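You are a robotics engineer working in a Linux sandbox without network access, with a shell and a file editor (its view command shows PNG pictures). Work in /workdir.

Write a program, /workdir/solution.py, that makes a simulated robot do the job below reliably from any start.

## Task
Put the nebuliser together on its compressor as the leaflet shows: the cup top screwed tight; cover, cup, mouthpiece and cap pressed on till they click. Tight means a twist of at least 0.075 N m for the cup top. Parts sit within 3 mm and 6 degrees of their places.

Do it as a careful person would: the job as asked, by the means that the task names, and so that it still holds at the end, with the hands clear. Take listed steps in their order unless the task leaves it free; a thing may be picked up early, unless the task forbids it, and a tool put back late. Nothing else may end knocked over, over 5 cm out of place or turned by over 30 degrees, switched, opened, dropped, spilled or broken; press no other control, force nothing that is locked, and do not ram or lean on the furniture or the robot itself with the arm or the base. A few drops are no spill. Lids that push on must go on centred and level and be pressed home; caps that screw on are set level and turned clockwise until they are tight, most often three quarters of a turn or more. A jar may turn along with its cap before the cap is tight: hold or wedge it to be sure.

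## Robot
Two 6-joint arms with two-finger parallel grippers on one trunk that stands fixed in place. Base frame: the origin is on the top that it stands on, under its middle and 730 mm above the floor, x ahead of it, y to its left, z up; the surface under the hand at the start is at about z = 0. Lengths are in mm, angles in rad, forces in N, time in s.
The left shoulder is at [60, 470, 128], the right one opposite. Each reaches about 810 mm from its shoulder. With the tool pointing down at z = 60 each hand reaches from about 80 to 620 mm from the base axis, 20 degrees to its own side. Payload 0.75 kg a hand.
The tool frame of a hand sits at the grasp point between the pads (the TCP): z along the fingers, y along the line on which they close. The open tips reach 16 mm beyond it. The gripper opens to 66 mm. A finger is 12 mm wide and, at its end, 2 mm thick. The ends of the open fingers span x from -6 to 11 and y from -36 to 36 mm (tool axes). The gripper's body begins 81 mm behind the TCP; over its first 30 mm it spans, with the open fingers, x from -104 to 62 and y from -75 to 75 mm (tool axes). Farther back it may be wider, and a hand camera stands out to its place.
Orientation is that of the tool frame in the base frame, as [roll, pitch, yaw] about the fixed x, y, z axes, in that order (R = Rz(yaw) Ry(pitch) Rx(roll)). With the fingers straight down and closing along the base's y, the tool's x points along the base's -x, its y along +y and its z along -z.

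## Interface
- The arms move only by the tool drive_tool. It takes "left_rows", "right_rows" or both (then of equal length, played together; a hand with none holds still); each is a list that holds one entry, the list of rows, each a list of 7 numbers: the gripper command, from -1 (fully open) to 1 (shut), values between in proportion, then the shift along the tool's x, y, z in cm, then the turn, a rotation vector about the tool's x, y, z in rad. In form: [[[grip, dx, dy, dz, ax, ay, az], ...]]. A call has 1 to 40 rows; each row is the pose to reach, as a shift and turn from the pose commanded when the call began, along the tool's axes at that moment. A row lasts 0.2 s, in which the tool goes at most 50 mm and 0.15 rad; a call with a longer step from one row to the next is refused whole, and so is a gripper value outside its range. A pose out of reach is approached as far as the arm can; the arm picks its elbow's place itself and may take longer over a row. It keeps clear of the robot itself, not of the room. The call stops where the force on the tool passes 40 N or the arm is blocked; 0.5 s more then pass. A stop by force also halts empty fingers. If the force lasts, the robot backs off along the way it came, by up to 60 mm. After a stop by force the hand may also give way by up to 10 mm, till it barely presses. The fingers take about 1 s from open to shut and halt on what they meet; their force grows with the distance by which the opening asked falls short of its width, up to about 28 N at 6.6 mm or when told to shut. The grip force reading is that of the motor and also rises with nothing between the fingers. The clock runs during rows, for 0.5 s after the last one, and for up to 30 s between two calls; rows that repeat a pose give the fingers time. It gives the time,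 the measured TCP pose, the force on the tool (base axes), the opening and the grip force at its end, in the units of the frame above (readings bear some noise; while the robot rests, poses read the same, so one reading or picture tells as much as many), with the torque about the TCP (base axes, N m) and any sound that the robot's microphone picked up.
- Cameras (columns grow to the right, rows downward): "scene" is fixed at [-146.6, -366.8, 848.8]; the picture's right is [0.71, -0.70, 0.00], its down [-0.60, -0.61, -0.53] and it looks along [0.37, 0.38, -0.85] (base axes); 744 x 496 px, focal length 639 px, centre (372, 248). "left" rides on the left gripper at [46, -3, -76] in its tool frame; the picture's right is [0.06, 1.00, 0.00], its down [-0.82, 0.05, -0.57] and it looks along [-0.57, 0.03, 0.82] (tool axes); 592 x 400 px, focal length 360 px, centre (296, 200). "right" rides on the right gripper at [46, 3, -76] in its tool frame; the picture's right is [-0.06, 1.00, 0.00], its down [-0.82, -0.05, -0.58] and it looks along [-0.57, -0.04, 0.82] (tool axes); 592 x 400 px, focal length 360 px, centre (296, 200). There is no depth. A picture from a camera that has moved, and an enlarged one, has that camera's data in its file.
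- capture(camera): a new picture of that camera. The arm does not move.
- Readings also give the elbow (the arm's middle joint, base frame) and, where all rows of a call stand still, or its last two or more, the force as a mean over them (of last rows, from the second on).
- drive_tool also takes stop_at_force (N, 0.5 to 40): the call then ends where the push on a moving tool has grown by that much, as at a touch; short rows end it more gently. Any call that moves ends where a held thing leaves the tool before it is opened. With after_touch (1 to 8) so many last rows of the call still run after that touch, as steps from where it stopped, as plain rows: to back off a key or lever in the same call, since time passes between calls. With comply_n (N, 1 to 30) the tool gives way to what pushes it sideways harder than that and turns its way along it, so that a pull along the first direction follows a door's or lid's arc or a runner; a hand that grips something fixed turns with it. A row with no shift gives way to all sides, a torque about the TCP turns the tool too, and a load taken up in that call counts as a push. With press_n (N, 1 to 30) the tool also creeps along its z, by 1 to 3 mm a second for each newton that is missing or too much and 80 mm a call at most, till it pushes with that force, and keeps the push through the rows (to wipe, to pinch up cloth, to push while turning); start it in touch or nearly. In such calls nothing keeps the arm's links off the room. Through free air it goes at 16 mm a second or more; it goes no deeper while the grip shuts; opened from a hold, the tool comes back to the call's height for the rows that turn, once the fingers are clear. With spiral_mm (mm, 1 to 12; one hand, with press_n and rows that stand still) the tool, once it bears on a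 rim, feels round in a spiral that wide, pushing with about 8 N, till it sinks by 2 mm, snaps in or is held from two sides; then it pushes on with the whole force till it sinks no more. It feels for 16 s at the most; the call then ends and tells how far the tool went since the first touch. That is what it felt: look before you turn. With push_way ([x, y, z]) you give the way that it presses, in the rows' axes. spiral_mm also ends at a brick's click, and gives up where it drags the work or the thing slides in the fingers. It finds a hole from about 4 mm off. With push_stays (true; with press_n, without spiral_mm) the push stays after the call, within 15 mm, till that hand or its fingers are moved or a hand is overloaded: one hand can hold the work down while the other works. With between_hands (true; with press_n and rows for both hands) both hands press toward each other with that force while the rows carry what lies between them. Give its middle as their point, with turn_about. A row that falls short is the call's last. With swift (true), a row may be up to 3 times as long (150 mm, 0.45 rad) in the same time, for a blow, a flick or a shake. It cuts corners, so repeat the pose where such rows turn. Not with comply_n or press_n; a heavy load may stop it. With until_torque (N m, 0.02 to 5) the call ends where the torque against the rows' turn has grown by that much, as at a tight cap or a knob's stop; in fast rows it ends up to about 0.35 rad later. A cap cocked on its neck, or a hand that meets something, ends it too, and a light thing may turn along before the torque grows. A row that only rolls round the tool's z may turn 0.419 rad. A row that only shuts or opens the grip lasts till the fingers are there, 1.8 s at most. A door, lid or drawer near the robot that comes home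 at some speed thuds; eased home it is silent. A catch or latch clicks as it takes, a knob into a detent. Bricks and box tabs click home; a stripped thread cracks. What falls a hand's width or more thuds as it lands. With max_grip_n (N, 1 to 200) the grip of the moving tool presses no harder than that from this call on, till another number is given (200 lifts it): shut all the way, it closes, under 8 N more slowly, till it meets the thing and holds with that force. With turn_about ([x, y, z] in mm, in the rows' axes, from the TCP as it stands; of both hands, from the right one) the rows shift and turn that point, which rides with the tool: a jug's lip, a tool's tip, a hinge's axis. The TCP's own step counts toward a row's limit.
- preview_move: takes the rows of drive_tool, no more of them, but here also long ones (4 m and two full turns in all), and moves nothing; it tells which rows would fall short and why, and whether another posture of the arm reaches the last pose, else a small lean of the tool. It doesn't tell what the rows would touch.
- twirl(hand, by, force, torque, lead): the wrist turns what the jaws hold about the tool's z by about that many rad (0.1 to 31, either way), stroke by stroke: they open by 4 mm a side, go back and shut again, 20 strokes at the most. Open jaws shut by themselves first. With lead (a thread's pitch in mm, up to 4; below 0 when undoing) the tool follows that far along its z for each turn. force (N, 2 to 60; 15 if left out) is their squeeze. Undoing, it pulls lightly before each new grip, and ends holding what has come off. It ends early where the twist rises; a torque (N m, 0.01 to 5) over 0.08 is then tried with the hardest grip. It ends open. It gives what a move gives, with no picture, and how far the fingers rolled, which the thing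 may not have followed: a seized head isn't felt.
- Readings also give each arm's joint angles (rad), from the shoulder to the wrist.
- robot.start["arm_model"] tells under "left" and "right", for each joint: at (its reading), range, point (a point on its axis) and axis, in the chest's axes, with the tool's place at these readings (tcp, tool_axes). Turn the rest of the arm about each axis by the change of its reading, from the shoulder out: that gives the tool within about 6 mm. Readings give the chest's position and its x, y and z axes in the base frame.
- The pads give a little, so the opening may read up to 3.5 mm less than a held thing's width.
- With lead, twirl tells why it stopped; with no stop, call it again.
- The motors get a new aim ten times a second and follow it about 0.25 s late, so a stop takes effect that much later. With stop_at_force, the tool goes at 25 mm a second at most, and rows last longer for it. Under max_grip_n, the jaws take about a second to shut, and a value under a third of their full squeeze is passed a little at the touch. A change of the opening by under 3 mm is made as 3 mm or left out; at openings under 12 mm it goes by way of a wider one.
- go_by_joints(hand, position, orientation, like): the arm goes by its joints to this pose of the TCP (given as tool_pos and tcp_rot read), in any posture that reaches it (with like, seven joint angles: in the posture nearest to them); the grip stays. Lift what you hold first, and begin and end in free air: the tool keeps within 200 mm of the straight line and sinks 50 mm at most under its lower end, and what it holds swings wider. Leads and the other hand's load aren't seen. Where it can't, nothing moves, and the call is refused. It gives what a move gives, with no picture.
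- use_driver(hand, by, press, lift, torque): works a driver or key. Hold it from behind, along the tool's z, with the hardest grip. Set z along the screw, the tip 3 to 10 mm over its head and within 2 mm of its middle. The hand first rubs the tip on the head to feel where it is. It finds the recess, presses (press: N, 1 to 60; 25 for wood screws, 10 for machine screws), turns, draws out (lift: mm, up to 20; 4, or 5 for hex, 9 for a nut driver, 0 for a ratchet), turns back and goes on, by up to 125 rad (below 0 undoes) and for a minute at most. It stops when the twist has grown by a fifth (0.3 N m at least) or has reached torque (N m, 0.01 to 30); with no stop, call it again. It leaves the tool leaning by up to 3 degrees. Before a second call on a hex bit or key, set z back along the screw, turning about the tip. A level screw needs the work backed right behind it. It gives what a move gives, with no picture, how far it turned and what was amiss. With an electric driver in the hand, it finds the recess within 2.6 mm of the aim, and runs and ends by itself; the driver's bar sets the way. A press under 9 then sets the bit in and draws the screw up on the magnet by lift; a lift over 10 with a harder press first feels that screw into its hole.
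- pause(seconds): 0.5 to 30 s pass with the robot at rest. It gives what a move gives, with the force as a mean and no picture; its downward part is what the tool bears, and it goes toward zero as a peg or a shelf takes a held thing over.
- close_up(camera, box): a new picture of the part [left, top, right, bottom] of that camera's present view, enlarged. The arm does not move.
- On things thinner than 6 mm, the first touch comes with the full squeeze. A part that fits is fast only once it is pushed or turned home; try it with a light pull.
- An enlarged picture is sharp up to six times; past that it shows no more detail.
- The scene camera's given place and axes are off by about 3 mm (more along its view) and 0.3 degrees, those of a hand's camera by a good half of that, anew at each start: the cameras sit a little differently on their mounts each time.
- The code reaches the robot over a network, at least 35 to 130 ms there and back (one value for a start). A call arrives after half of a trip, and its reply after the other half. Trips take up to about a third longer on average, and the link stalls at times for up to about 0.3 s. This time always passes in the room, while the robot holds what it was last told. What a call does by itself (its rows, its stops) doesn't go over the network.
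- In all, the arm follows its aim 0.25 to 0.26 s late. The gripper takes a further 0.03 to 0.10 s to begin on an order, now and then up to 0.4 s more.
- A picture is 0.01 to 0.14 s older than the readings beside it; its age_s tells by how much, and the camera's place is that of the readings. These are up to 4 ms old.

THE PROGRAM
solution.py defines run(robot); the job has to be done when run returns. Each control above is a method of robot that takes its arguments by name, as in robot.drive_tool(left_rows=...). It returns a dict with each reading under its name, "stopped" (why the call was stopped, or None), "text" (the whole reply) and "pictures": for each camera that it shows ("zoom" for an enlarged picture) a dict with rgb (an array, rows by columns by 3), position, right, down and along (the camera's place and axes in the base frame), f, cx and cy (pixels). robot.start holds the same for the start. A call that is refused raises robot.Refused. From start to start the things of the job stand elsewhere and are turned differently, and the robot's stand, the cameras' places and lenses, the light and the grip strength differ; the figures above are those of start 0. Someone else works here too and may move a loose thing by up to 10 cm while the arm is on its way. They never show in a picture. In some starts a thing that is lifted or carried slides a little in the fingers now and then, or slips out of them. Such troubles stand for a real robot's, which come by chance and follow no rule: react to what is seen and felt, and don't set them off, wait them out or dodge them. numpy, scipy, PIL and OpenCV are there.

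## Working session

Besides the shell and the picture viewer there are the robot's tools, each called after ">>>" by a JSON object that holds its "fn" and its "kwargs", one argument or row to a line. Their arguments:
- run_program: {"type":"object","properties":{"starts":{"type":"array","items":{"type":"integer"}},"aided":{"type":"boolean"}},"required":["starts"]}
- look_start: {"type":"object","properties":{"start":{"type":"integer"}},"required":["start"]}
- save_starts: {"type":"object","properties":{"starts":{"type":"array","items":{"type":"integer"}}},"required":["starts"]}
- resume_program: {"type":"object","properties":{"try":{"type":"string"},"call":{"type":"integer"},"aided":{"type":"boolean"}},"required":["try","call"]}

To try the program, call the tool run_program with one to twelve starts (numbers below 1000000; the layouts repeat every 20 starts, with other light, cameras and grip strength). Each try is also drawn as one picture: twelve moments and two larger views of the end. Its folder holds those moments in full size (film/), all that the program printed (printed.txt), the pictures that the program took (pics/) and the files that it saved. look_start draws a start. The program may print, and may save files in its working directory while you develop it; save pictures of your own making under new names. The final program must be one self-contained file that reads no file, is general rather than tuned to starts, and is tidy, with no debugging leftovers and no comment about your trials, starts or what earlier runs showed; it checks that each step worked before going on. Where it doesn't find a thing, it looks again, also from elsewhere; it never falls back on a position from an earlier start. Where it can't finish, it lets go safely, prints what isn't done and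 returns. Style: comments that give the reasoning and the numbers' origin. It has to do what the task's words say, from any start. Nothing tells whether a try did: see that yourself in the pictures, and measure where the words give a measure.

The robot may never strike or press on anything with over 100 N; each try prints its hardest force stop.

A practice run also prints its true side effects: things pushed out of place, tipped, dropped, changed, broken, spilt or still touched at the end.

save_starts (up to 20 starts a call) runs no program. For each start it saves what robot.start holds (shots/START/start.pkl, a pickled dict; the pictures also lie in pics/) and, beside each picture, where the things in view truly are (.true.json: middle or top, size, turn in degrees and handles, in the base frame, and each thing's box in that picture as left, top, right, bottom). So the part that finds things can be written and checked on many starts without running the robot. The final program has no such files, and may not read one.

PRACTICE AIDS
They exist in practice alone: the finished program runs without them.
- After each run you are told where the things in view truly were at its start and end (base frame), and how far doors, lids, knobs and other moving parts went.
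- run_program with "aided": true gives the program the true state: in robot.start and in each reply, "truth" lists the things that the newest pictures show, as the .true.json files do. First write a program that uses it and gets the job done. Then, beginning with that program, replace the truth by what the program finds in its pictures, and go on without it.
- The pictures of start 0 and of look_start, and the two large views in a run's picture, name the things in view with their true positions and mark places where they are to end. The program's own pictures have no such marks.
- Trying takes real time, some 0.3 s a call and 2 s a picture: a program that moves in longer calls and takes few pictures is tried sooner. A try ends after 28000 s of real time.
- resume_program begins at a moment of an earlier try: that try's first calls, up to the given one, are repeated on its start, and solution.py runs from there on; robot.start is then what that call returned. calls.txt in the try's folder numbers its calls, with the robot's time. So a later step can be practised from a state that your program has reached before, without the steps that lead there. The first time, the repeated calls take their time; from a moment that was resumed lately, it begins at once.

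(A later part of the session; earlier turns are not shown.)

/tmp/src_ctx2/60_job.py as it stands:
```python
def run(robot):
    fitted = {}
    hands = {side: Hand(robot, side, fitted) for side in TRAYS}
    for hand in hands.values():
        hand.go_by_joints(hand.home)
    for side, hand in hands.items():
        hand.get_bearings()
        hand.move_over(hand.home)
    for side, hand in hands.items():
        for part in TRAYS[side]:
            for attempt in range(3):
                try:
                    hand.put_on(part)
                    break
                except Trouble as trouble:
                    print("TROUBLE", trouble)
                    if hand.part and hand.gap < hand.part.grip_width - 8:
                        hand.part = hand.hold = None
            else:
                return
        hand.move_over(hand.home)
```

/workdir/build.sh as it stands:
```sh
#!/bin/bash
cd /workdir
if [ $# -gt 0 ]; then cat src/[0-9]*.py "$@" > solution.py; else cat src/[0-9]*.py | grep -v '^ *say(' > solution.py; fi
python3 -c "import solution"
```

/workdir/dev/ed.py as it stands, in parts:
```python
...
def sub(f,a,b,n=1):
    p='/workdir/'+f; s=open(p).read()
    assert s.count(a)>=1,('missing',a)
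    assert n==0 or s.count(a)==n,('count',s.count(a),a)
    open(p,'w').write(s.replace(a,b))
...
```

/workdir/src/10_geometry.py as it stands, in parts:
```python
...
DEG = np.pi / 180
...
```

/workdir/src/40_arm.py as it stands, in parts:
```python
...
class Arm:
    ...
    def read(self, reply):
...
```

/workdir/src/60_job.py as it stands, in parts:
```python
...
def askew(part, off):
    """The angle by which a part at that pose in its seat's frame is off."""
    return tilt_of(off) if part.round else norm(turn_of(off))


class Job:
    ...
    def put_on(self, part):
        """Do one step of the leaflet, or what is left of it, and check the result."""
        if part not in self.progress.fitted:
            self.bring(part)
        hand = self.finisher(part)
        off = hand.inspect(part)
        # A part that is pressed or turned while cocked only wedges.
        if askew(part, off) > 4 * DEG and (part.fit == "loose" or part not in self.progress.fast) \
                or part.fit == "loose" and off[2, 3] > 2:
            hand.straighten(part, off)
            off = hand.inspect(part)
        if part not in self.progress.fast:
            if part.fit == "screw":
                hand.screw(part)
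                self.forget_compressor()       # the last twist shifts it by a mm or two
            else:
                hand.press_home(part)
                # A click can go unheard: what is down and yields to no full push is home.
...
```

```bash
cd /workdir && sed -n 291,550p src/50_hand.py; cat dev/mock_extra.py
```

```text
                break
            self.settle(shifted(z=2) @ self.tool)      # the tips have caught a wider piece below
        raise Trouble(f"the fingers closed to {width:.0f} mm on the {part.name}")

    def pick(self, part):
        picking, placing = self.approach(part)
        self.origin = self.loose.pop(part)
        if part.round:           # its frame is chosen so that the hand ends up as planned
            turn = heading_of(self.compressor @ part.seat) - placing.heading + picking.heading
            self.origin = self.origin @ turned(z=turn - heading_of(self.origin))
        self.take_hold(part, self.origin)
        self.travel(shifted(z=25) @ self.tool, 8)      # slowly: some parts stand on pegs

    def check_hold(self):
        """Measure how the part sits in the fingers now; it may have slid or swung in them."""
        part, expected = self.part, self.tool @ self.hold
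        if self.gap < part.grip_width - 8:
            raise Trouble(f"the {part.name} has slipped out of the fingers")
        pads = self.tool @ shifted(*TIPS)
        swung = [pads @ turned(y=angle * DEG) @ inv(pads) @ expected
                 for angle in (6, -6, 12, -12, 18, -18, 25, -25)]
        found = self.measure(part, expected, 6, [1, 1, 0.7, 0.02, 0.02, 0.02], swung)
        say("hold", found.support, difference(found.pose, expected) / [1, 1, 1, DEG, DEG, DEG], "grip point", carried(inv(self.tool) @ found.pose, (0, 0, part.grip_height)), self.gap)
        if found.support < 0.5:
            raise Trouble(f"the {part.name} does not show in the fingers as it should")
        self.hold = inv(self.tool) @ found.pose

    def follow_spout(self):
        """Note how far a part with a spout has rolled between the fingers under a push.

        Returns the move of the tool that makes up for it.
        """
        if not self.part or self.part.round:
            return np.eye(4)
        before, expected = self.hold, self.tool @ self.hold
        found = self.measure(self.part, expected, 5, [1, 1, 1.5, 0.03, 0.03, 0.03])
        rolled = heading_of(inv(expected) @ found.pose)
        say("   roll", found.support, rolled / DEG)
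        if found.support > 0.6:      # it rolls by a degree or so at a time; more is a false fit
            self.hold = before @ turned(z=np.clip(rolled, -1.5 * DEG, 1.5 * DEG))
        return before @ inv(self.hold)

    # putting together

    def offset(self, seat):
        """Where the held part's foot is, in its seat's frame."""
        return (inv(seat) @ self.tool @ self.hold)[:3, 3]

    def holding_at(self, seat, height):
        return seat @ shifted(z=height) @ inv(self.hold)

    def line_up(self):
        """Bring the held part just over its counterpart; returns its seat."""
        part = self.part
        over = self.holding_at(self.compressor @ part.seat, part.meets + 22)
        # A hand that leans looks out over the compressor, unless it stands back.
        back = -160 * over[:2, 2] * (over[2, 2] > -np.cos(15 * DEG))
        self.move_over(shifted(*back) @ over)
        seat = self.seat_of(part)
        if back.any():
            self.travel(over)
        self.nudge(self.holding_at(seat, part.meets + 14))
        self.check_hold()
        if not self.reaches(self.holding_at(seat, part.meets + 14), FULL_STRETCH):
            raise Trouble(f"the {part.name} has swung too far in the fingers")
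        self.nudge(self.holding_at(seat, part.meets + 9))
        return seat

    def lower(self, seat):
        """Go down in small steps, centring the part, until it rests; returns its height."""
        stalls = 0
        x, y, height = self.offset(seat)
        while stalls < 3 and height > -2:
            # Only part of the miss is made good in a step, to average out jitter.
            stopped = self.nudge(self.holding_at(seat @ shifted(0.4 * x, 0.4 * y), height - 2))
            if stopped:
                raise Trouble(stopped)
            say("   step", self.offset(seat), tilt_of(inv(seat) @ self.tool @ self.hold) / DEG, self.force)
            stalls = stalls + 1 if height - self.offset(seat)[2] < 0.7 else 0
            if height < 10:
                self.follow_spout()
            x, y, height = self.offset(seat)
        return height

    def press(self, part, limit, travel):
        """Push straight down, harder and harder: till it clicks, to limit N, or for travel mm."""
        start, aims, sunk, gain = self.tool, [], 0.0, 0.0
        while (part not in self.progress.fast and self.force[2] < limit and sunk < travel
               and len(aims) < 30):
            aims.append(self.aim)
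            # A part that yields is followed down, or the wrist would swing and cock it.
            if self.nudge(shifted(z=-sunk - np.clip(0.6 * gain, 0, 1)) @ start, push=1.8):
                aims = []        # the stop has taken the push off
                break
            say("   press", difference(self.tool, start)[:3], self.force)
            gain = start[2, 3] - self.tool[2, 3] - sunk
            sunk += gain
            if travel - sunk > 6:        # nearer home, the click could be lost during a picture
                roll = self.follow_spout()
                start, aims = start @ roll, [aim @ roll for aim in aims]
        if aims:                 # ease off the way the push was built up
            self.drive([shifted(z=-sunk * k / len(aims)) @ aim for k, aim in enumerate(aims[::-1], 1)])

    def let_go(self):
        part, self.part = self.part, None
        self.nudge(self.tool, push=-5.0)       # or the hand would spring down on opening
        self.grip(part.grip_width + 12)
        self.travel(shifted(z=part.height - part.grip_height + 15) @ self.tool, 12)

    def put_back(self):
        """Set the held part down where it was taken from."""
        self.move_over(self.holding_at(self.origin, 30))
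        with suppress(Trouble):
            self.check_hold()
        self.lower(self.origin)
        self.loose[self.part] = self.origin
        self.let_go()

    def push_in(self, seat):
        """Lower the held part, press one that clicks, and let go; False if it lands on a rim."""
        part = self.progress.seating = self.part
        height = self.lower(seat)
        say("lowered", height)
        if height > part.meets - 4:
            return False
        self.fitted[part] = part.seat @ shifted(z=max(height, 0))
        if part.fit == "click":
            # Leaning fingers slide off sideways, and sooner.
            self.press(part, part.push * self.hold[2, 2] ** 2, max(height, 0) + 4)
        elif part.fit == "loose":
            self.progress.fast.add(part)
        say("end", self.offset(seat), part in self.progress.fast)
        self.let_go()
        return True

    def place(self):
        # If it keeps landing on the rim, the measurement is a little off: feel around.
        for aside in ((0, 0), (0, 0), (0, 1.5), (0, -1.5), (1.5, 0), (-1.5, 0)):
            if self.push_in(shifted(*aside) @ self.line_up()):
                return
        raise Trouble(f"the {self.part.name} does not go onto its seat")

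    def straighten(self, part, off):
        """Take hold of a part that sits off its seat by so much, and steer it in."""
        seat = self.compressor @ part.seat
        for stance in self.placings(part):
            goal = seat @ off @ inv(seat) @ self.grasp(part, seat, stance)
            if self.reaches(goal):
                self.move_over(shifted(z=part.height - part.grip_height + 10) @ goal, part.opening)
                self.settle(goal)
                self.take_hold(part, seat @ off)
                for _ in range(2):
                    self.nudge(self.holding_at(seat, off[2, 3]))
                if not self.push_in(seat):
                    self.let_go()
                return

    def inspect(self, part):
        """Look at a part on the compressor; returns its pose in its seat's frame."""
        middle = carried(self.compressor @ part.seat, (0, 0, part.height / 2))
        for aside in (0, -35, 35):
            goal = self.viewpoint(middle, 45, self.bearing(middle) + aside * DEG, 20 * DEG)
            if goal is None:
                continue
            self.move_over(goal)
            seat = self.seat_of(part)
            found = self.measure(part, seat @ inv(part.seat) @ self.fitted[part], 5,
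                                 [0.7, 0.7, 3, 0.02, 0.02, 0.1], [seat])
            off = inv(seat) @ found.pose
            say("inspect", part.name, found.support, off[:3, 3], turn_of(off) / DEG)
            if found.support > 0.5:
                self.fitted[part] = part.seat @ shifted(z=max(off[2, 3], 0))
                return off
        del self.fitted[part]
        raise Trouble(f"the {part.name} is not to be seen on its seat")

    def press_home(self, part):
        """Push on the part's top with both fingertips, which cannot slide there."""
        top = carried(self.compressor @ self.fitted[part], (0, 0, part.height))
        for lean in np.arange(5, 50, 4) * DEG:
            # Leaning fingertips touch with their edge, 4.5 mm from their middle.
            goal = hand_at(top, self.bearing(top), lean) @ shifted(-4.5, 0, -1)
            if self.reaches(shifted(z=25) @ goal):
                break
        self.move_over(shifted(z=20) @ goal, part.press_gap)
        self.settle(shifted(z=2) @ goal)
        for _ in range(3):
            self.nudge(shifted(z=-1) @ goal)
        self.press(part, 34, self.fitted[part][2, 3] - part.seat[2, 3] + 4)    # 25 N and friction
        self.travel(shifted(z=20) @ goal, 12)

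    def strokes(self, part):
        """How the hand can go far round the part, as upright as may be: start, turn, lean."""
        at = self.compressor @ self.fitted[part]
        headings = self.bearing(at[:3, 3]) - steps(150, 10) * DEG
        for lean in np.arange(0, 40, 5) * DEG:
            # With the tool's axis on the part's, an upright hand only has to roll.
            poses = [self.grasp(part, at, (heading, lean)) @ shifted(x=2.5) for heading in headings]
            free = [self.reaches(goal, EASY_STRETCH + (-10 if lean else 10))
                    and self.stretch(raised(goal, self.safe_height())) < FULL_STRETCH
                    and self.clearance(goal, part) > 8 for goal in poses]
            runs = [list(run) for good, run in groupby(range(len(poses)), free.__getitem__) if good]
            longest = max(runs, key=len, default=[])
            if len(longest) > (8 if lean else 20):
                return poses[longest[0]], (len(longest) - 1) * 10 * DEG, lean
        raise Trouble(f"there is no room to turn the {part.name}")

    def twist(self, axis, turns, **options):
        """Turn clockwise to each of turns in a row: about an upright axis, or else the tool's."""
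        path = [self.angles]
        for turn in turns:
            path.append(self.angles + np.eye(6)[5] * turn * self.roll_sense if axis is None else
                        self.solve(axis @ turned(z=-turn) @ inv(axis) @ self.tool, path[-1]))
        return self.follow(path[1:], keep_push=True, **options)

    def wind(self, axis, stroke):
        """Turn what is held by a stroke at most; True if it stops, tight.

        The thread runs at about 0.05 N m and stiffens to 0.2 N m over its last
        25 degrees.  There the hand creeps, or it would be wrenched off at the stop.
        """
        firm, stopped, width = 0, None, self.gap
        for _ in range(70):
            if firm == 6 or stroke < 0.05 or self.gap < width - 5:
                break
            before = self.tool
            if stopped or self.torque > 0.13:
                stopped = self.twist(axis, [(0.27 - self.torque) * 1e3 / STIFFNESS[5]] * 2)
                firm += self.torque > 0.21
            else:
                firm = 0
                stopped = self.twist(axis, np.arange(0.04, min(stroke, 0.5), 0.04), until_torque=0.1)
            stroke += difference(self.tool, before)[5]
            say("   wind", stroke, self.torque, firm, self.gap)
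        return firm == 6         # readings, as each is noisy

    def screw(self, part):
        """Turn the part clockwise, stroke by stroke, until it withstands a twist."""
        first, stroke, lean = self.strokes(part)
        axis = self.compressor @ part.seat if lean else None
        self.move_over(shifted(z=14) @ first)
        for _ in range(int(6 * np.pi / stroke) + 1):     # the thread takes one and a half turns
            self.settle(first)
            self.grip(part.grip_width + 5)
            self.grip(0, max_grip_n=18)          # so light a grip slips before the thread can strip
            self.nudge(self.tool, push=4.0)      # the thread takes only under a push
            start = self.tool
            tight = self.wind(axis, stroke)
            say("stroke", stroke, lean, self.gap, carried(inv(self.compressor @ part.seat) @ self.tool, TIPS), difference(self.tool, start)[:3], self.force)
            first = shifted(z=np.clip(self.tool[2, 3] - start[2, 3], -0.5 * stroke, 0)) @ first
            self.nudge(self.tool, push=-5.0)
            self.grip(WIDE)
            if tight:
                self.progress.confirm(part)
                return
            self.travel(shifted(z=14) @ self.tool)
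            self.travel(shifted(z=14) @ first)
_init=Mock.__init__; _reply=Mock.reply
def init(s,k):
    _init(s,k%20); s.rng=np.random.default_rng(k); s.todo=set(LEAFLET_ORDER) if 'parts' in OPT else set(); s.when=s.rng.integers(5,18) if 'comp' in OPT else -1
    s.T={}
    for f in glob.glob(f'/workdir/shots/{k%20}/**/*.true.json',recursive=True):
        J=json.load(open(f))
        for t in (J if isinstance(J,list) else J.get('things',J)): s.T[t['name']]=shifted(*t['centre'][:2])@turned(z=t['yaw']*DEG)
def reply(s,*a,**k):
    if s.n==s.when:
        for _ in range(999):
            r,h=s.rng.uniform(50,100),s.rng.uniform(0,6.3); c=shifted(r*np.cos(h),r*np.sin(h))@s.comp
            P=carried(c,housing())
            if all((abs(carried(inv(s.T[t]),P)[:,:2])-(95,105)).max(1).min()>5 for t in('filter tray','mouthpiece tray')) and norm(P[:,:2],axis=1).min()>60 and P[:,0].max()<s.T['nebuliser leaflet'][0,3]-70: break
        print('   compressor',s.comp[:2,3],'->',c[:2,3]); s.comp=c
    for p in list(s.todo):
        if any(norm(a.out[:3,3]-s.at[p][:3,3]-(0,0,p.height/2))<85 for a in s.A.values()):
            s.todo.remove(p); tray=s.T['filter tray' if p in TRAYS['left'] else 'mouthpiece tray']
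            if s.rng.random()<.5: continue
            def blobs(p,at): return [(at[:2,3],p.radius)]+([] if p.round else [(carried(at,(0,-y,0))[:2],14) for y in(25,46)])
            for _ in range(999):
                r,h=s.rng.uniform(50,100),s.rng.uniform(0,6.3); c=shifted(r*np.cos(h),r*np.sin(h))@s.at[p]
                if all((abs(carried(inv(tray),(*b,0))[:2])<np.array([88,98])-R).all() and all(norm(b-b2)>R+R2+10 for q in LEAFLET_ORDER if q is not p for b2,R2 in blobs(q,s.at[q])) for b,R in blobs(p,c)): s.at[p]=c; break
    return _reply(s,*a,**k)
Mock.__init__=init; Mock.reply=reply
if 'tb' in OPT:
    _po=Job.put_on; Job.ATTEMPTS=2
    def po(s,p):
        try: _po(s,p)
        except Trouble: print(''.join(l.split('\n')[0].split(',',1)[1] for l in traceback.format_tb(sys.exc_info()[2]))); raise
    Job.put_on=po
if 'vp' in OPT:
    _vp=Hand.viewpoint; Job.ATTEMPTS=2
    def vp(s,p,h,hd,l):
        g=_vp(s,p,h,hd,l)
        if h==170: print('   vp',s.side,p,g is not None and (g[:3,3],np.degrees(np.arccos(-g[2,2])),View(W.start['pictures'][s.side],g@s.mount,[(fingers(66),g)]).shows(carried(W.comp,[(-45,0,80),(40,0,80)]))))
        return g
    Hand.viewpoint=vp
```

```bash
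cd /workdir && cat dev/mkresume.py dev/debug.py dev/ed.py; cat dev/yaw.py; ls runs | tail -15; cat dev/_res.py | head -40
```

```text
"""usage: mkresume.py RUN BODYFILE : builds solution.py whose run() is the body (def run(robot)), with robot.start restored"""
import sys,pickle,base64,zlib,subprocess,numpy as np
D=pickle.load(open(f'/workdir/runs/{sys.argv[1]}/log.pkl','rb')); st=D['start']
for p in st['pictures'].values(): p['rgb']=np.zeros_like(p['rgb'])
blob=base64.b64encode(zlib.compress(pickle.dumps(st))).decode()
open('/workdir/dev/_res.py','w').write(open(sys.argv[2]).read()+f'''
_body=run
def run(robot):
    import pickle,base64,zlib
    st=pickle.loads(zlib.decompress(base64.b64decode("{blob}")))
    robot.pause(seconds=0.5); robot.start=st
    _body(robot)
''')
subprocess.run(['/workdir/build.sh','dev/_res.py','dev/debug.py'])


# ======================= DEBUG TAIL =======================
import pickle as _pk, time as _time, traceback as _tb
_SPY=[]; _LOG=[]; _FITS=[]; _N=[0]
class _Spy:
    def __init__(s,robot): s._r=robot; s.start=robot.start; s.Refused=robot.Refused; s.last=robot.start; s.t=0; s.truth={}; _SPY.append(s)
    def __getattr__(s,name):
        f=getattr(s._r,name)
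        def g(**kw):
            r=f(**kw); _N[0]+=1
            _LOG.append((name,kw,{k:v for k,v in r.items() if k!='pictures'}))
            for p in r.get('pictures',{}).values(): p['n']=_N[0]
            if 'time' in r: s.last=r; s.t=r['time']
            if r.get('truth'): s.truth={**getattr(s,'truth',{}),**{t['name']:t for t in r['truth']}}
            extra=[l for l in r['text'].splitlines() if not l.startswith(('time','left_','right_','chest','left joints','right joints','taken','stops so far')) and 'times; it has' not in l]
            if extra: say('   !!',name,extra)
            return r
        return g
_vi=View.__init__
def _vinit(s,picture,camera,screens=()):
    _vi(s,picture,camera,screens); s.picture=picture
    if 'n' in picture: _VIEWS[picture['n']]=(camera,s.screens); _PICS[picture['n']]={**picture,'rgb':cv2.imencode('.png',picture['rgb'])[1]}
View.__init__=_vinit
_fit=fit
def overlay(v,shape,at):
    im=cv2.resize(v.picture['rgb'],None,fx=1.5,fy=1.5,interpolation=cv2.INTER_CUBIC)
    for p in (v.pixels(carried(at,v.edges(shape,at)[0]))+.5)*1.5-.5:
        cv2.circle(im,tuple(np.round(p*8).astype(int)),7,(255,0,0),-1,cv2.LINE_AA,3)
    return im
def fit(views,shape,guess,reach,expected,slack):
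    r=_fit(views,shape,guess,reach,expected,slack)
    name=next((p.name.replace(' ','') for p in LEAFLET_ORDER if p.shape is shape),'comp')
    for v in views:
        im=overlay(v,shape,r.pose); cv2.putText(im,'%.2f'%r.support,(5,50),0,.8,(255,255,0),2)
        key=(v.picture.get('n',0),name)
        if r.support>=_BEST.get(key,0): _BEST[key]=r.support; cv2.imwrite('o%04d_%s.jpg'%key,im[:,:,::-1])
        _PICS[key[0]]={**v.picture,'rgb':cv2.imencode('.png',v.picture['rgb'])[1]} if key[0] not in _PICS else _PICS[key[0]]
    _FITS.append(dict(name=name,views=[(v.picture.get('n',0),v.camera,[(s.solids,a) for s,a in v.screens]) for v in views],guess=guess,reach=reach,expected=expected,slack=slack,pose=r.pose,support=r.support))
    return r
_VIEWS={}; _BEST={}; _PICS={}
_SAY=[]; _print=print
def say(*a):
    _SAY.append(' '.join(str(x) for x in ['[%d]'%_N[0],*[np.round(x,2) if isinstance(x,(np.ndarray,float)) else x for x in a]]))
    open('say.txt','w').write('\n'.join(_SAY)+'\n')
def print(*a,**k):
    _print('[%d]'%_N[0],*a,**k); say('PRINT',*a)
_run=run
def run(robot):
    np.set_printoptions(suppress=True,linewidth=200,precision=2)
    t=_time.process_time(); w=_time.time()
    try: _run(_Spy(robot))
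    except Exception: _tb.print_exc(file=__import__('sys').stdout)
    _pk.dump(dict(log=_LOG,fits=_FITS,pics=_PICS,views={n:(n,c,[(s.solids,a) for s,a in S]) for n,(c,S) in _VIEWS.items()},start=_SPY[0].start),open('log.pkl','wb'))
    print('cpu %.0f wall %.0f'%(_time.process_time()-t,_time.time()-w))
def truth(*names,camera='scene'):
    r=_SPY[0].capture(camera=camera)
    return [(t['name'],t['centre'],t['yaw'],t['tilt']) for t in r.get('truth',[]) if t['name'] in names]
import re
def sub(f,a,b,n=1):
    p='/workdir/'+f; s=open(p).read()
    assert s.count(a)>=1,('missing',a)
    assert n==0 or s.count(a)==n,('count',s.count(a),a)
    open(p,'w').write(s.replace(a,b))
def between(f,a,b,new):
    p='/workdir/'+f; s=open(p).read(); i=s.index(a); j=s.index(b,i+1) if b else len(s)
    open(p,'w').write(s[:i]+new+s[j:])
import pickle,glob,sys,re,numpy as np
for pat in sys.argv[1:]:
  for d in sorted(glob.glob(f'/workdir/runs/{pat}*')):
    L=pickle.load(open(d+'/log.pkl','rb'))['log']; T={}; S={}
    for l in open(d+'/say.txt'):
        m=re.match(r'\[(\d+)\] *(.*)',l)
        if m: S.setdefault(int(m[1]),[]).append(m[2])
    on=False; o=[]; last=None
    for n,(name,kw,r) in enumerate(L,1):
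        for t in r.get('truth') or []: T[t['name']]=t
        for s in S.get(n,[]):
            if s.startswith('plan mouth'): on=True
            if on:
                y=int((T['mouthpiece']['yaw']-T['nebuliser compressor']['yaw']+180)%360-180); k=s.split()[0]
                if k=='hold': o.append('H%d(%s)'%(y,re.search(r'(\S+) *\] grip',s)[1]))
                elif k in('step','press'):
                    if y!=last: o.append('%s%d'%(k[0],y))
                    last=y
                elif 'snap' in s: o.append('SNAP')
                elif k=='inspect': o.append('I%d(%s)'%(y,re.search(r'(\S+) *\]$',s)[1]))
            if s.startswith('DONE mouth'): on=False
    print(d[-11:],*o,'end',int((T['mouthpiece']['yaw']-T['nebuliser compressor']['yaw']+180)%360-180))
030_start90
030_start91
030_start92
031_start100
031_start103
031_start105
031_start114
031_start117
031_start93
031_start94
031_start95
031_start96
031_start97
031_start98
031_start99
def run(robot):
    fitted={p:p.seat for p in LEAFLET_ORDER[:3]}
    H=Hand(robot,'left',fitted); H.read(robot.last); H.go_by_joints(shifted(0,40,80)@H.reading); H.go_by_joints(H.home); H.get_bearings()
    at=H.compressor@fitted[CUP]
    for name,z,lean,o1,o2 in(('side48',48,12,60,0),('side30',30,12,60,0),('rim',57,12,37.5,37.5),('inside',48,12,15,66),('rim',59,40,37.5,37.5),('inside',50,40,15,66),('side42',42,40,60,0)):
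        h=H.bearing(at[:3,3]); fw=np.array([np.cos(h),np.sin(h),0])*((56-z)*np.tan(lean*DEG) if name=='inside' else 4.5*np.cos(lean*DEG) if name=='rim' else 0)
        g=hand_at(carried(at,(0,0,z))+fw,h,lean*DEG)
        H.opening=o1; H.move_over(shifted(z=80-z)@g); H.travel(shifted(z=7)@g,10); H.nudge(shifted(z=4)@g); H.nudge(shifted(z=2)@g); H.nudge(g)
        H.grip(o2); out=[]; aims=[]; z0=H.tool[2,3]; gap=H.gap
        for k in range(8):
            aims.append(H.aim)
            try: H.nudge(H.tool,push=4.5)
            except Trouble as e: out.append('STOP'); aims=[H.aim]; break
            out.append('%.1f/%.0f'%(H.tool[2,3]-z0,H.force[2]))
            if H.tool[2,3]-z0<-9: break
        say(name,lean,gap,H.gap,robot.last['left_finger_force'],*out)
        H.drive(aims[::-1]); H.grip(o1); H.travel(shifted(z=80-z)@g,10)

_body=run
def run(robot):
    import pickle,base64,zlib
    st=pickle.loads(zlib.decompress(base64.b64decode("eJzt1nuQXFWZAPCZyYMQQkBEFi3EcctHVpIhnQnJhEd1A6sNjgmYVSoGUpN59Ez37GR60t2TByxuyjWEUK3G9UYN1AosiCJIqYsursiMohJ3wQcK6ForEqgsLyUulIsrrnu7772dngwE/Uur9vf7o+c+vnO+c75zTvdsm7l73vyWusuDBdUjypXi2FhuIFhVnVnJbakEa77Y1tJSKWzInd6+uGPx3JHcYKWnUiyO9IwVy6e3X9yZ6upILWxPnZbqWLawfcnS5R1L1sVB/WM9pWKlFtORWrJiYfuisH0YGt51dsUxg8VSf9jxxeGrrnrAkoW1LPHbzaVCuZastHG8FhQ1Dz87o76SRIOF0aFcqWeod+z09mXLkjHGT+MMiztS0ePhYmG00t47OjSSK9f77OrqqnWaWlHvOpxJx5Jl0SgWL6ndLV+8vHbX1dUZp8uN9BU3h01TnZ21mXd2Le4I2y5NhX/WzS0VhvJT6xNGLQ3Hm0qdVpvikqXLOpY3whoVWtRcorDT2n3naUlcUqX6+OIadSYvDynSoqg+4efSuJRxH4cWacrjpipFz6eVaUWq3mtn5/JGnRYvXdFcp+X1ca1YvCxJ2SjUaad11OcUbo5awVakOlLr5vbnc+VKe1ikQqVQHK3nSEUFCHtb0lXbRlFI75b6EC5ORbOPPtYtjMuROvRB8nTduiDcweG+DbItserRU3ZvsC5YkM2UH9kTujqb6Xu2syabGd0/WJOrzmvex1H0kXNSb3piywPZifdf+kj2tuMvC5+85tq7Nu29PVdt2tH12Ikn9kQ9T3w7vkjGkau+Ytr+rjdJJ72mP3HHO5/afvId2YkgepKrHnPIXg+ymQu3RdN6xbQNH2TTX46Sxi+b1zNK9fTwe3/9kz//fja9t55pdWN02fRztTn+8H+z6fV9K+//5c0vZNO/ueDhMwbWvjZsdfbO5d3f+nQy2/oSR5VZf0Ncvs3fqZcvm9l6W1zH+VNPRRRfeTAKm7ykUfcH4/ijpxyPevhko/BX7Dilbd75/xI+Ob5emlz1qKZTUg8+OJOk8ukf1HN05qrHTT810WolFU/fGK/BwdU69tAj1FT746afo6biHzf9NEXV/3lYxU8984ls+oEP50ufa/9m05gP7L19xZpj+5qq/8Lak26dk3pzWP3fPvult17/b40pN5W/vz+q4uT45+P9vGVj/SIs/9SjFg0gHmF2W5I3s352XP6mc1eLrYcfiKMaw2xUZ2rBD42b+npaXC5XnVUpjVfytUS1n5+Zo73hia0eP5rrGx8plHOl9v7ihrFSrlwuloLq7P7caKUULVim8LOor8k3JDM4b1u8YDPLhUvjqFwmmV5ysSaJmrG1d3OQnTw+/nIIvyxGKkF3S3XuYLFY2xtjPZdO3U6NpuPhUPOnVOf2Fkrtg2GrXCnIL6qnG10fh/YlbTrimeZPrQ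d0Js8bF8uSgFR28t2T9ev8ku6WfGc9/tgk7PSWKbln9/UODo7kkrzj7XHYhmQAZ71c3vN/v7zdU/POi+YbLsumplkntR3ZFl8smZr97KS3xsUZv1/29NTsRzfti/GxxuST9P3J5DNT07816a5x8Y7fL/2qqemPCJO2hxsjSVzaFcVN/nVS/sa0osTnJfVoXGSbEl+87SUTJ4uT7LQNxfCQjBVy/Y0VH/lZnHvjdXGbQ1b8zKSv1Yd2+jK5D1nxIzf1jmzKtff3NqZdiGc7mZuMmyx4idSNi8YpCFOvzbxk6s6pqV9xcLlHcr3hdq8kQ9i2OB7CBUnT9ddNGcKlmfh5PlmasV0Hh3DRoUNoaWk5JCwewlHxfq+Uerc2lj3pe2hbfHHS1PkPJXUZTiIXNs1/2n47mDwJi5Mfc3DZpwxgQ9z/ZHLxhw1g2tq/yABy1Tljhf7KePjVG9S+mGeVw+/eXP1yTuOXpHrC6PiGsa0dPf3FUq5jw/hIpdBbqo2zOq+nlOsvjpbDL/f+SvCRoDqrHhlUjxgdiEI+En7Vbg/Obe0LdgSrgwXdrd0ztgf5YnXWQGXrWK7WpG2wK9h5ZfR2RrX1zGDVqlVv/12o/tHdUgn6dp57Yv1n76/6Ju+7N/T0psn6j9gVV2WC8HV1Vv13MsiP5jfWsuXLzbkuC1tPPv2JMxf+cH9686LXv+65kf0TSSXqrWcOFDePHqbx5x95YvcX5j06kZpz60lrBx6duPsHp+Reve9nE1Hq3pHi6NBhWvcueffit9z8UPord3xg9oETfpT+9qa7rn3NqU9FrVsHw/8x/u6/65OrtvVvCe82R0sZ3m0N74rROMM0Q7mecvgvx1e/sGj+RTNfXZ1RGuqbnnXlgdaVj7d1z9gR5LdU28ZTzYX9mxcr7DnbHju2BQAAAAAAAAAAAAAAAAAAAAAAAAAAAAAAAAAAAAAAAAAAAAAAAAAAAAAAAAAAAAAAAAAAAAAAAAAAAAAAAAAAAAAAAAAAAAAAAAAAAAAAAAAAAAAAAAAAAAAAAAAAAAAAAAAAAAAAAAAAAAAAAAAAAAAAAAAAAAAAAAAAAAAAAAAAAAAAAAAAAAAAAAAAAAAAAAAAAAAAAAAAAAAAAAAAAAAAAAAAAAAAAAAAAAAAAAAAAAAAAAAAAAAAAAAAAAAAAAAAAAAAAAAAAAAAAAAAAAAAAAAAAAAAAAAAAAAAAAAAAAAAAAAAAAAAAAAAAAAAAAAAAAAAAAAAAAAAAAAAAAAAAAAAAAAAAAAAAAAAAAAAAAAAAAAAAAAAAAAAAAAAAAAAAAAAAAAAAAAAAAAAAAAAAAAAAAAAAAAAAAAAAAAAAAAAAAAAAAAAAAAAAAAAAAAAAAAAAAAAAAAAAAAAAAAAAAAAAAAAAAAAAAAAAAAAAAAAAAAAAAAAAAAAAAAAAAAAAAAAAAAAAAAAAAAAAAAAAAAAAAAAAAAAAAAAAAAAAAAAAAAAAAAAAAAAAAAAAAAAAAAAAAAAAAAAAAAAAAAAAAAAAAAAAAAAAAAAAAAAAAAAAAAAAAAAAAAAAAAAAAAAAAAAAAAAAAAAAAAAAAAAAAAAAAAAAAAAAAAAAAAAAAAAAAAAAAAAAAAAAAAAAAAAAAAAAAAAAAAAAAAAAAAAAAAAAAAAAAAAAAAAAAAAAAAAAAAAAAAAAAAAAAAAAAAAAAAAAAAAAAAAAAAAAAAAAAAAAAAAAAAAAAAAAAAAAAAAAAAAAAAAAAAAAAAAAAAAAAAAAAAAAAAAAAAAAAAAAAAAAAAAAAAAAAAAAAAAAAAAAAAAAAAAAAAAAAAAAAAAAAAAAAAAAAAAAAAAAAAAAAAAAAAAAAAAAAAAAAAAAAAAAAAAAAAAAAAAAAAAAAAAAAAAAAAAAAAAAAAAAAAAAAAAAAAAAAAAAAAAAAAAAAAAAAAAAAAAAAAAAAAAAAAAAAAAAAAAAAAAAAAAAAAAAAAAAAAAAAAAAAAAAAAAAAAAAAAAAAAAAAAAAAAAAAAAAAAAAAAAAAAAAAAAAAAAAAAAAAAAAAAAAAAAAAAAAAAAAAAAAAAAAAAAAAAAAAAAAAAAAAAAAAAAAAAAAAAAAAAAAAAAAAAAAAAAAAAAAAAAAAAAAAAAAAAAAAAAAAAAAAAAAAAAAAAAAAAAAAAAAAAAAAAAAAAAAAAAAAAAAAAAAAAAAAAAAAAAAAAAAAAAAAAAAAAAAAAAAAAAAAAAAAAAAAAAAAAAAAAAAAAAAAAAAAAAAAAAAAAAAAAAAAAAAAAAAAAAAAAAAAAAAAAAAAAAAAAAAAAAAAAAAAAAAAAAAAAAAAAAAAAAAAAAAAAAAAAAAAAAAAAAAAAAAAD+P9vd1xpdBJWgb7w6q1QYyleCy4MF1TljxXKhUiiOBvnR/Mbulu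1BvrwjWB0s6G7tnhHeXLbz3BOv3hM6spSp/33PJZODNW+qZGqdJX29dOs7Mu/bd8/Hb0l/7V+vf+uXnn0mfXbt9itXTNRbzxwobj5c6tV3nLz9qXc+mf7Jr987fGflhonsjC1HvWHBvnSUunekODp0mNa3/ahn0wUn70t3Pf/1gc+sv3Gi/29/fNbWNU/WU+d3ZzOb3n9v6L5qW/+WIJspbauXKLzbGt4VooKFSYZyPeUgm/7a7Df8x6mvuS6/Z1q+lbtaV17Y1j1jR5C/buc5LQ/N/eMsMgAAAAAAAAAAAAAAAAAAAAAAAAAAAAAAAAAAAAAAAAAAAAAAAAAAAAAAAAAAAAAAAAAAAAAAAAAAAAAAAAAAAAAAAAAAAAAAAAAAAAAAAAAAAAAAAAAAAAAAAAAAAAAAAAAAAAAAAAAAAAAAAAAAAAAAAAAAAAAAAAAAAAAAAAAAAAAAAAAAAAAAAAAAAAAAAAAAAAAAAAAAAAAAAAAAAAAAAAAAAAAAAAAAAAAAAAAAAAAAAAAAAAAAAAAAAAAAAAAAAAAAAAAAAAAAAAAAAAAAAAAAAAAAAAAAAAAAAAAAAAAAAAAAAAAAAAAAAAAAAAAAAAAAAAAAAAAAAAAAAAAAAAAAAAAAAAAAAAAAAAAAAAAAAAAAAAAAAAAAAAAAAAAAAAAAAAAAAAAAAAAAAAAAAAAAAAAAAAAAAAAAAAAAAAAAAAAAAAAAAAAAAAAAAAAAAAAAAAAAAAAAAAAAAAAAAAAAAAAAAAAAAAAAAAAAAAAAAAAAAAAAAAAAAAAAAAAAAAAAAAAAAAAAAAAAAAAAAAAAAAAAAAAAAAAAAAAAAAAAAAAAAAAAAAAAAAAAAAAAAAAAAAAAAAAAAAAAAAAAAAAAAAAAAAAAAAAAAAAAAAAAAAAAAAAAAAAAAAAAAAAAAAAAAAAAAAAAAAAAAAAAAAAAAAAAAAAAAAAAAAAAAAAAAAAAAAAAAAAAAAAAAAAAAAAAAAAAAAAAAAAAAAAAAAAAAAAAAAAAAAAAAAAAAAAAAAAAAAAAAAAAAAAAAAAAAAAAAAAAAAAAAAAAAAAAAAAAAAAAAAAAAAAAAAAAAAAAAAAAAAAAAAAAAAAAAAAAAAAAAAAAAAAAAAAAAAAAAAAAAAAAAAAAAAAAAAAAAAAAAAAAAAAAAAAAAAAAAAAAAAAAAAAAAAAAAAAAAAANu3tbo4ugEvSNV2eO5AYrweXBguqcsWK5UCkUR4P8aH5jd8v2IF/eEawOFnS3ds8Iby7bee6JV+8J/XosM1jz0b7MffeGllYytb6qs0qFoXzlMK33p298+K75t078dONVH3zsv55Jf/NDqc2LXv+hdL31zIHi5sOlfv7rA59Z/64n049+8ppvtH/uH9PXP5/af9sb90WNZ/WOFEeHDtO69+4fnJJ79b70Rdfe8tkf9dyUfnNqzq0nrX1yotY6vzub2fT+2kzuq7b1bwmymdK2eoXCu63hXSGqV5hkKNdTDrLpibs27b19xZr8nmn5Vu5qXXlhW/eMHUH+up3ntDw094+zxgAAAAAAAAAAAAAAAAAAAAAAAAAAAAAAAAAAAAAAAAAAAAAAAAAAAAAAAAAAAAAAAAAAAAAAAAAAAAAAAAAAAAAAAAAAAAAAAAAAAAAAAAAAAAAAAAAAAAAAAAAAAAAAAAAAAAAAAAAAAAAAAAAAAAAAAAAAAAAAAAAAAAAAAAAAAAAAAAAAAAAAAAAAAAAAAAAAAAAAAAAAAAAAAAAAAAAAAAAAAAAAAAAAAAAAAAAAAAAAAAAAAAAAAAAAAAAAAAAAAAAAAAAAAAAAAAAAAAAAAAAAAAAAAAAAAAAAAAAAAAAAAAAAAAAAAAAAAAAAAAAAAAAAAAAAAAAAAAAAAAAAAAAAAAAAAAAAAAAAAAAAAAAAAAAAAAAAAAAAAAAAAAAAAAAAAAAAAAAAAAAAAAAAAAAAAAAAAAAAAAAAAAAAAAAAAAAAAAAAAAAAAAAAAAAAAAAAAAAAAAAAAAAAAAAAAAAAAAAAAAAAAAAAAAAAAAAAAAAAAAAAAAAAAAAAAAAAAAAAAAAAAAAAAAAAAAAAAAAAAAAAAAAAAAAAAAAAAAAAAAAAAAAAAAAAAAAAAAAAAAAAAAAAAAAAAAAAAAAAAAAAAAAAAAAAAAAAAAAAAAAAAAAAAAAAAAAAAAAAAAAAAAAAAAAAAAAAAAAAAAAAAAAAAAAAAAAAAAAAAAAAAAAAAAAAAAAAAAAAAAAAAAAAAAAAAAAAAAAAAAAAAAAAAAAAAAAAAAAAAAAAAAAAAAAAAAAAAAAAAAAAAAAAAAAAAAAAAAAAAAAAAAAAAAAAAAAAAAAAAAAAAAAAAAAAAAAAAAAAAAAAAAAAAAAAAAAAAAAAAAAAAAAAAA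AAAAAAAAAAAAAAAAAAAAAAAAAAAAAAAAAAAAAAAAAAAAAAAAAAAAAAAAAAAAAAAAAAAAA07P7G7OgiqAR94+PVI3tLG3o2FAdyI8HlwYL8veFHta23EqwLFmTTT2/8aeGz53wjm97bc9udmQ98KJv0kk0/d+rTFz3w3Vuy6fd8ef7N+3/xz9n0b1ZW/n7rKx8PW53/3Yue3Ls+V51V6h0dytW6qvU2Oaf4lx/+iyt3ZTPxRa72dOK3c7931tW7z8mmn60u/dqnb72k/rSRJ7moP01f//CXu65Z3RL28O/bzh+8rCd3uH5Xv2v9ZwbuzmZaP/at39xffvAlYsNRjhULo5VklJlVcebM5euji8nzmoYw/fWUEb7c6/UfHazJZjbvjeM23n5v6L7o9dhJ9ZtsZuT8PaGrs5ny4qbWldlx676b4ovy002ty8921oSvvxd3Pnx3/Uk4yZm9WwrlZI7TqpudONBc5scfKp/4woXnZdOPnTL8nw8MfnfqJKa3nrpIh2898dgRPcX7X/dsGHfLskuP2fWx7MRd5z3+qdfuvyZu/eMTdpzSNi9s/ZY9i+86+ufZiTUfqdw5/N7/iV5f2TP7V8HbKtmJK8MUJxw4Ipt+5ncdYfuTwznOLo8UBnL1We6M5KozKv1jQVSdR+KS9v0qLt66b9UvctUjK8XiSE/vllyjQhNxr9n0xqUzn3x79VXZ9BVf+fg9+953djSM0qw7W28YPbWRPRxYNJ5ojnFs42mjv1xuPP/J2jn7Vb2bn6/43YPzg19k0w/8w9I197V/rul8Hbhn9qrvXL0wm35nMoAX1j7/8KWrLgtbtS07443FF3L55/+0T9Zwa2tLy6HHavLwx2ry8MfqJV7390c7f3L81vgAjW2K1rb+emNn/Hpof7z0pcnmY/Vc1Gjykvckp25/U+tKvHEmL0k6H/6n+FgNzz04w+nHIt18qCaeeNe3tx8oFrLpRz/4+o+u/uqZf9ChepnW6Ue7nln64PV94fHZn3r+ul0d2fQ9W2/64lHHLIhbv/uas47Y2x3GfeCCh88YWJtNX9i38v5f3vzC1O06cdWyfU+ddO6ipu06/MpohsmBGn5VdB+W5ftxWdbFA86si+qTG/6zg1VpHKSJLcmB3f6Oj9cOcZR663dqXwftBw/SxFVt429829ybotfbT6x9C8x/sZGNj493/B+VHMYi")))
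    robot.pause(seconds=0.5); robot.start=st
    _body(robot)
```

```bash
cd /workdir && for b in 028 029 030 031; do python3 dev/yaw.py $b; done
```

```text
028_start46 H1(0.78) s0 s1 s0 s1 s0 s1 p0 p1 I1(0.63) SNAP I1(0.59) end 1
028_start54 H-2(0.05) s-2 p0 p-1 p0 p-1 p0 SNAP p-1 I-1(-1.33) end -1
028_start56 H0(-0.36) s0 s1 s0 p1 p0 SNAP p1 I1(0.39) end 1
028_start61 H0(0.01) s0 s1 s0 s1 s0 SNAP I0(-0.2) end 0
028_start62 H0(0.07) s0 SNAP I0(-0.28) end 0
028_start64 H1(1.06) s0 p-1 p0 SNAP I-1(-0.66) end -1
028_start65 H169(3.96) s165 s164 s165 s164 s165 s164 s165 H3(3.86) s-1 SNAP I0(0.26) end 0
028_start66 H5(4.56) s0 s1 p0 p1 p2 p0 SNAP I3(3.68) end 4
028_start67 H0(0.66) s0 s-1 s0 s-1 s0 SNAP I0(0.63) end 0
028_start68 H1(0.76) s0 s1 I1(1.35) SNAP I1(1.35) end 1
028_start69 H0(-0.07) s0 SNAP I0(0.01) end 0
028_start70 H-1(-0.98) s0 s-1 p0 p-1 SNAP I-2(-1.62) end -2
029_start71 H0(-0.87) s0 SNAP I0(0.09) end 0
029_start72 H1(0.76) s0 p-1 p0 SNAP I0(0.62) end 0
029_start73 H0(0.17) s0 s-1 p0 SNAP p1 I1(1.16) end 1
029_start74 H2(2.3) s0 s-1 s0 s-1 p0 p-1 p0 SNAP I0(0.33) end 0
029_start75 H-1(-1.33) s0 s1 s0 s1 p0 p1 p0 p1 SNAP I1(0.01) end 0
029_start76 H1(0.56) s0 s1 s0 p1 SNAP p0 I0(0.09) end 0
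029_start77 H-6(-5.38) s0 s-1 s-2 s-1 s0 p-1 SNAP I-1(-0.99) end -1
029_start78 H-5(-4.48) s0 SNAP I0(0.21) end 0
029_start79 H1(0.5) s0 s-1 s0 p-1 p0 SNAP I0(0.28) end 0
029_start80 H0(-0.07) s0 SNAP I0(0.04) end 0
029_start83 H1(1.34) s0 s1 s0 p1 p0 SNAP I0(-0.31) end 0
029_start85 H165(0.13) s165 s164 s165 s164 s165 s164 s165 H0(0.16) s0 p-1 SNAP p0 I0(-0.68) end 0
030_start42 H1(0.52) s1 s0 s1 s0 p1 p0 SNAP I0(-0.35) end 0
030_start74 H-3(0.06) s-3 s-9 s-8 H-9(-6.51) s-2 s-3 s-2 s-3 H-3(-0.05) s-2 s-3 H-3(-1.39) s-1 s-2 s-1 s-2 SNAP I-2(-2.49) end -2
030_start81 H1(0.46) s1 s0 p1 p0 SNAP I0(-0.11) end 0
030_start82 H0(-0.43) s0 SNAP p-1 I-1(-0.79) end -1
030_start84 H-1(-1.04) s0 s-1 SNAP I-1(-0.77) end -1
030_start86 H0(0.55) s-1 s0 p-1 p0 SNAP I0(0.36) end 0
030_start87 H0(-0.51) s0 SNAP I0(-0.12) end 0
030_start88 H1(1.31) s0 SNAP I0(-0.) end 0
030_start89 H0(-0.37) s1 s0 s1 s0 SNAP I0(-0.43) end 0
030_start90 H0(-0.41) s1 s0 s1 s0 s1 s0 SNAP I0(-0.16) end 0
030_start91 H1(0.46) s1 s0 s1 s0 s1 s0 s1 SNAP I1(0.15) end 1
030_start92 H2(1.81) s0 s-3 s-2 s-1 s0 SNAP I0(-0.58) end 0
31_start100 end -105
31_start103 H2(-1.45) s4 s3 s4 s5 s4 p3 p4 SNAP I4(3.71) end 4
31_start105 H-1(0.81) s-1 s-2 s-1 p-2 p-1 p-2 SNAP I-2(-1.03) end -2
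31_start114 H-1(0.69) s-2 H-2(-0.38) s-1 s-2 p0 p-1 p-2 p-1 SNAP I-1(-1.13) end -1
31_start117 H-1(-0.76) s0 SNAP I0(-0.56) end 0
031_start93 H2(1.47) s0 s1 s0 p1 I1(0.18) I1(0.19) I1(0.18) I1(0.13) I1(0.08) end 1
031_start94 H-1(1.21) s-2 p-1 p-2 p-1 SNAP I-2(-1.92) end -1
031_start95 H1(0.99) s0 s-1 s0 s-1 p0 SNAP I0(-0.27) end 0
031_start96 H0(-0.3) s0 p1 SNAP I1(0.72) end 1
031_start97 H0(0.35) s-1 s0 s-1 SNAP I-1(-0.42) end -1
031_start98 H0(-0.54) s0 SNAP p-2 I-2(-1.36) end -2
031_start99 H1(1.25) s0 s-1 s0 s-1 p0 p-1 SNAP I-1(-0.19) end -1
```

```bash
cd /workdir && awk '/plan mouth/,/DONE mouth/' runs/029_start85/say.txt | cut -c1-200 | grep -v travel | head -60; cat runs/029_start85/printed.txt | head -20
```

```text
[331] plan mouthpiece -110.49 85.48 16.0
[336] spot mouthpiece [ 167.02 -289.      4.61] -106.36 0.89
[341] at grasp 0.85 [-0.06  0.32 -0.17]
[343] gap 20.8
[350] track 0.79 0.98 0.64 1.38 91
[350] PRINT With the mouthpiece: the compressor is no longer where it was
[355] hold 0.89 [-0.06  0.13  0.35  0.08 -0.2   0.13] grip point [ 2.49 -0.04 14.68] 20.8
[356]    step [ 0.22 -0.84 28.4 ] 0.4 [-1.6 -1.2  1.5]
[357]    step [-0.34  0.1  27.1 ] 0.19 [-0.4  2.5  5. ]
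[358]    step [ 0.18  0.69 24.11] 0.12 [2.  3.7 3.4]
[359]    step [ 0.27  0.81 22.68] 0.11 [-0.3  0.7  4.5]
[360]    step [-0.15  0.82 21.66] 0.02 [0.8 1.4 5.3]
[361]    step [-1.24 -0.47 19.45] 0.4 [0.7 1.4 5.4]
[362]    step [ 0.02 -0.36 17.04] 0.18 [0.8 1.9 5.6]
[363]    step [ 1.67 -0.54 14.37] 0.47 [-2.2 -1.4  1.6]
[364]    step [ 0.27 -0.19 13.15] 0.27 [0.4 0.  4.2]
[365]    step [-0.19 -0.04 10.54] 0.14 [1.9 2.2 4.3]
[366]    step [-1.12  0.09  9.63] 0.29 [1.2 1.  5.5]
[367]    step [-0.21 -0.23  7.82] 0.2 [1.2 1.5 5. ]
[368]    roll 0.86 0.06
[369]    step [ 0.24 -0.31  6.31] 0.2 [0.3 1.4 4.7]
[370]    roll 0.87 -0.08
[371]    step [0.58 0.07 4.39] 0.21 [0.9 1.  6.4]
[372]    roll 0.86 0.06
[373]    step [-0.22 -0.08  1.73] 0.11 [1.5 1.2 4.1]
[374]    roll 0.87 -0.0
[375]    step [-0.18  0.44  0.11] 0.25 [0.6 1.4 6.5]
[376]    roll 0.87 -0.0
[377]    step [-0.18  0.44  0.01] 0.25 [ 0.4 -0.3 14. ]
[378]    roll 0.86 0.01
[379]    step [-0.28  0.55 -0.07] 0.17 [ 0.1 -3.4 24.9]
[380]    roll 0.84 0.11
[381]    step [-0.3   0.65 -0.17] 0.17 [ 0.1 -2.2 27.9]
[382]    roll 0.86 0.01
[393] cal 0.91 [0.74 0.73]
[395] cal 0.89 [1.05 0.86 0.83]
[397] cal 0.79 [2.34 0.92 0.96 0.83]
[399] cal 0.83 [2.04 0.72 1.42 1.79 1.15]
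[401] cal 0.79 [1.39 1.   1.98 2.06 0.95 1.  ]
[403] cal 0.88 [1.22 1.13 2.11 2.19 0.98 1.12 0.82]
[403] errors [-0.01  0.15  0.52 -1.84 -0.84  5.17 -0.01 -0.01  0.06] [ 0.33 -0.03 -0.26] [188.9  -12.12   0.  ] 88.94
[403] plan mouthpiece -110.27 85.4 12.0
[408] spot mouthpiece [ 165.35 -294.17    2.68] -105.73 0.85
[413] at grasp 0.84 [-0.4  -0.14  0.14]
[415] gap 20.8
[422] track 0.97 0.74 0.41 1.58 133
[424] hold 0.89 [ 0.   -0.32 -0.06 -0.03  0.3   0.16] grip point [ 2.37 -0.15 14.52] 20.8
[426]    step [-0.02 -0.2  24.17] 0.24 [ 6.3 23.9  9.2]
[427]    step [-0.02 -0.16 23.01] 0.48 [ 7.1 22.7  8. ]
[428]    step [ 0.4  -0.17 22.92] 0.64 [ 4.8 18.3  6.8]
[429]    step [ 0.64  0.28 19.49] 0.44 [ 6.4 23.5  8.1]
[430]    step [ 0.4   0.6  17.47] 0.41 [ 5.6 23.   8.6]
[431]    step [ 0.25  0.1  14.76] 0.3 [ 5.8 21.8  8.1]
[432]    step [ 0.16 -0.21 13.68] 0.43 [ 6.3 21.6  9.4]
[433]    step [ 1.08 -0.1  12.98] 0.66 [ 6.4 20.6  8.2]
[434]    step [-0.28 -0.12 12.78] 0.71 [ 0.   3.1 -1.4]
[435]    step [-0.28 -0.22 12.78] 0.71 [ 3.7 12.3  5.9]
[435] lowered 12.78
[436]    press [ 0.1   0.39 -0.5 ] [1.7 7.2 4.3]
[437]    roll 0.9 0.8
[350] With the mouthpiece: the compressor is no longer where it was
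[515] The nebuliser is put together.
[515] cpu 72 wall 844
```

```bash
cd /workdir && pkill -f dev/mock.py; python3 - <<'E'
exec(open('dev/ed.py').read())
sub('src/60_job.py','''        # A part that is pressed or turned while cocked only wedges.
        if askew(part, off) > 4 * DEG and (part.fit == "loose" or part not in self.progress.fast) \\
                or part.fit == "loose" and off[2, 3] > 2:
''','''        # A part that is pressed or screwed while cocked only wedges; a spout still swivels later.
        movable = part.fit == "loose" or part not in self.progress.fast or not part.round
        if movable and askew(part, off) > 4 * DEG or part.fit == "loose" and off[2, 3] > 2:
''')
E
cat dev/off.py; ./build.sh dev/debug.py
(python3 -u dev/mock.py "range(10)" extra parts spot > /tmp/m1 2>&1 &) ; python3 -u dev/mock.py "range(10,20)" extra parts spot > /tmp/m2 2>&1; sleep 10; cat /tmp/m1 /tmp/m2 | grep -v " spot " | paste -s | sed 's/layout/\n/g' | cut -c1-220;  for f in /tmp/m1 /tmp/m2; do awk '/^layout/{if(n)printf "%d ",n; n=0} / spot /{n++} END{print n}' $f; done
```

```text
import sys,pickle,glob,time
exec(''.join(open(f).read() for f in sorted(glob.glob('/workdir/src/[0-9]*.py'))))
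np.set_printoptions(suppress=True,precision=2,linewidth=200)
def say(*a): pass
PARTS={p.name.replace(' ',''):p for p in LEAFLET_ORDER}
_D={}
def load(run):
    if run not in _D: _D.clear(); _D[run]=pickle.load(open(f'/workdir/runs/{run}/log.pkl','rb'))
    return _D[run]
def mkview(D,v):
    n,cam,scr=v; p=dict(D['pics'][n]); p['rgb']=cv2.imdecode(p['rgb'],1); S=[]
    for sol,a in scr: s=Shape([]); s.solids=[x if isinstance(x,tuple) else (x,np.zeros(3),1e4) for x in sol]; S.append((s,a))
    V=View(p,cam,S); V.picture=p; V.n=n; return V
def getfit(run,n,name=None):
    D=load(run); f=[f for f in D['fits'] if f['views'][-1][0]==n and name in(None,f['name'])][-1]; return mkview(D,f['views'][-1]),f
def overlay(v,shape,at,k=1.5):
    im=cv2.resize(v.picture['rgb'],None,fx=k,fy=k,interpolation=cv2.INTER_CUBIC)
    for p in (v.pixels(carried(at,v.edges(shape,at)[0]))+.5)*k-.5:
        cv2.circle(im,tuple(np.round(p*8).astype(int)),7,(255,0,0),-1,cv2.LINE_AA,3)
    return im
def save(ims,cols=3):
    ims=list(ims)
    while len(ims)%cols: ims.append(np.zeros_like(ims[0]))
    cv2.imwrite('/workdir/pics/m.png',np.vstack([np.hstack(ims[i:i+cols]) for i in range(0,len(ims),cols)])[:,:,::-1])

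 0	The nebuliser is put together.	   calls 490 13s	
 1	The nebuliser is put together.	   calls 505 14s	
 2	The nebuliser is put together.	   calls 479 16s	
 3	The nebuliser is put together.	   calls 515 15s	
 4	The nebuliser is put together.	   calls 487 13s	
 5	The nebuliser is put together.	   calls 503 15s	
 6	The nebuliser is put together.	   calls 541 17s	
 7	The nebuliser is put together.	   calls 530 16s	
 8	The nebuliser is put together.	   calls 477 12s	
 9	The nebuliser is put together.	   calls 497 14s	
 10	The nebuliser is put together.	   calls 533 15s	
 11	The nebuliser is put together.	   calls 512 15s	
 12	The nebuliser is put together.	   calls 495 15s	
 13	The nebuliser is put together.	   calls 500 15s	
 14	The nebuliser is put together.	   calls 523 15s	
 15	The nebuliser is put together.	   calls 483 14s	
 16	The nebuliser is put together.	   calls 503 15s	
 17	The nebuliser is put together.	   calls 513 13s	
 18	The nebuliser is put together.	   calls 503 14s	
 19	The nebuliser is put together.	   calls 513 14s
20 27 19 23 24 24 31 37 18 26
31 34 19 29 22 19 26 26 29 27
```

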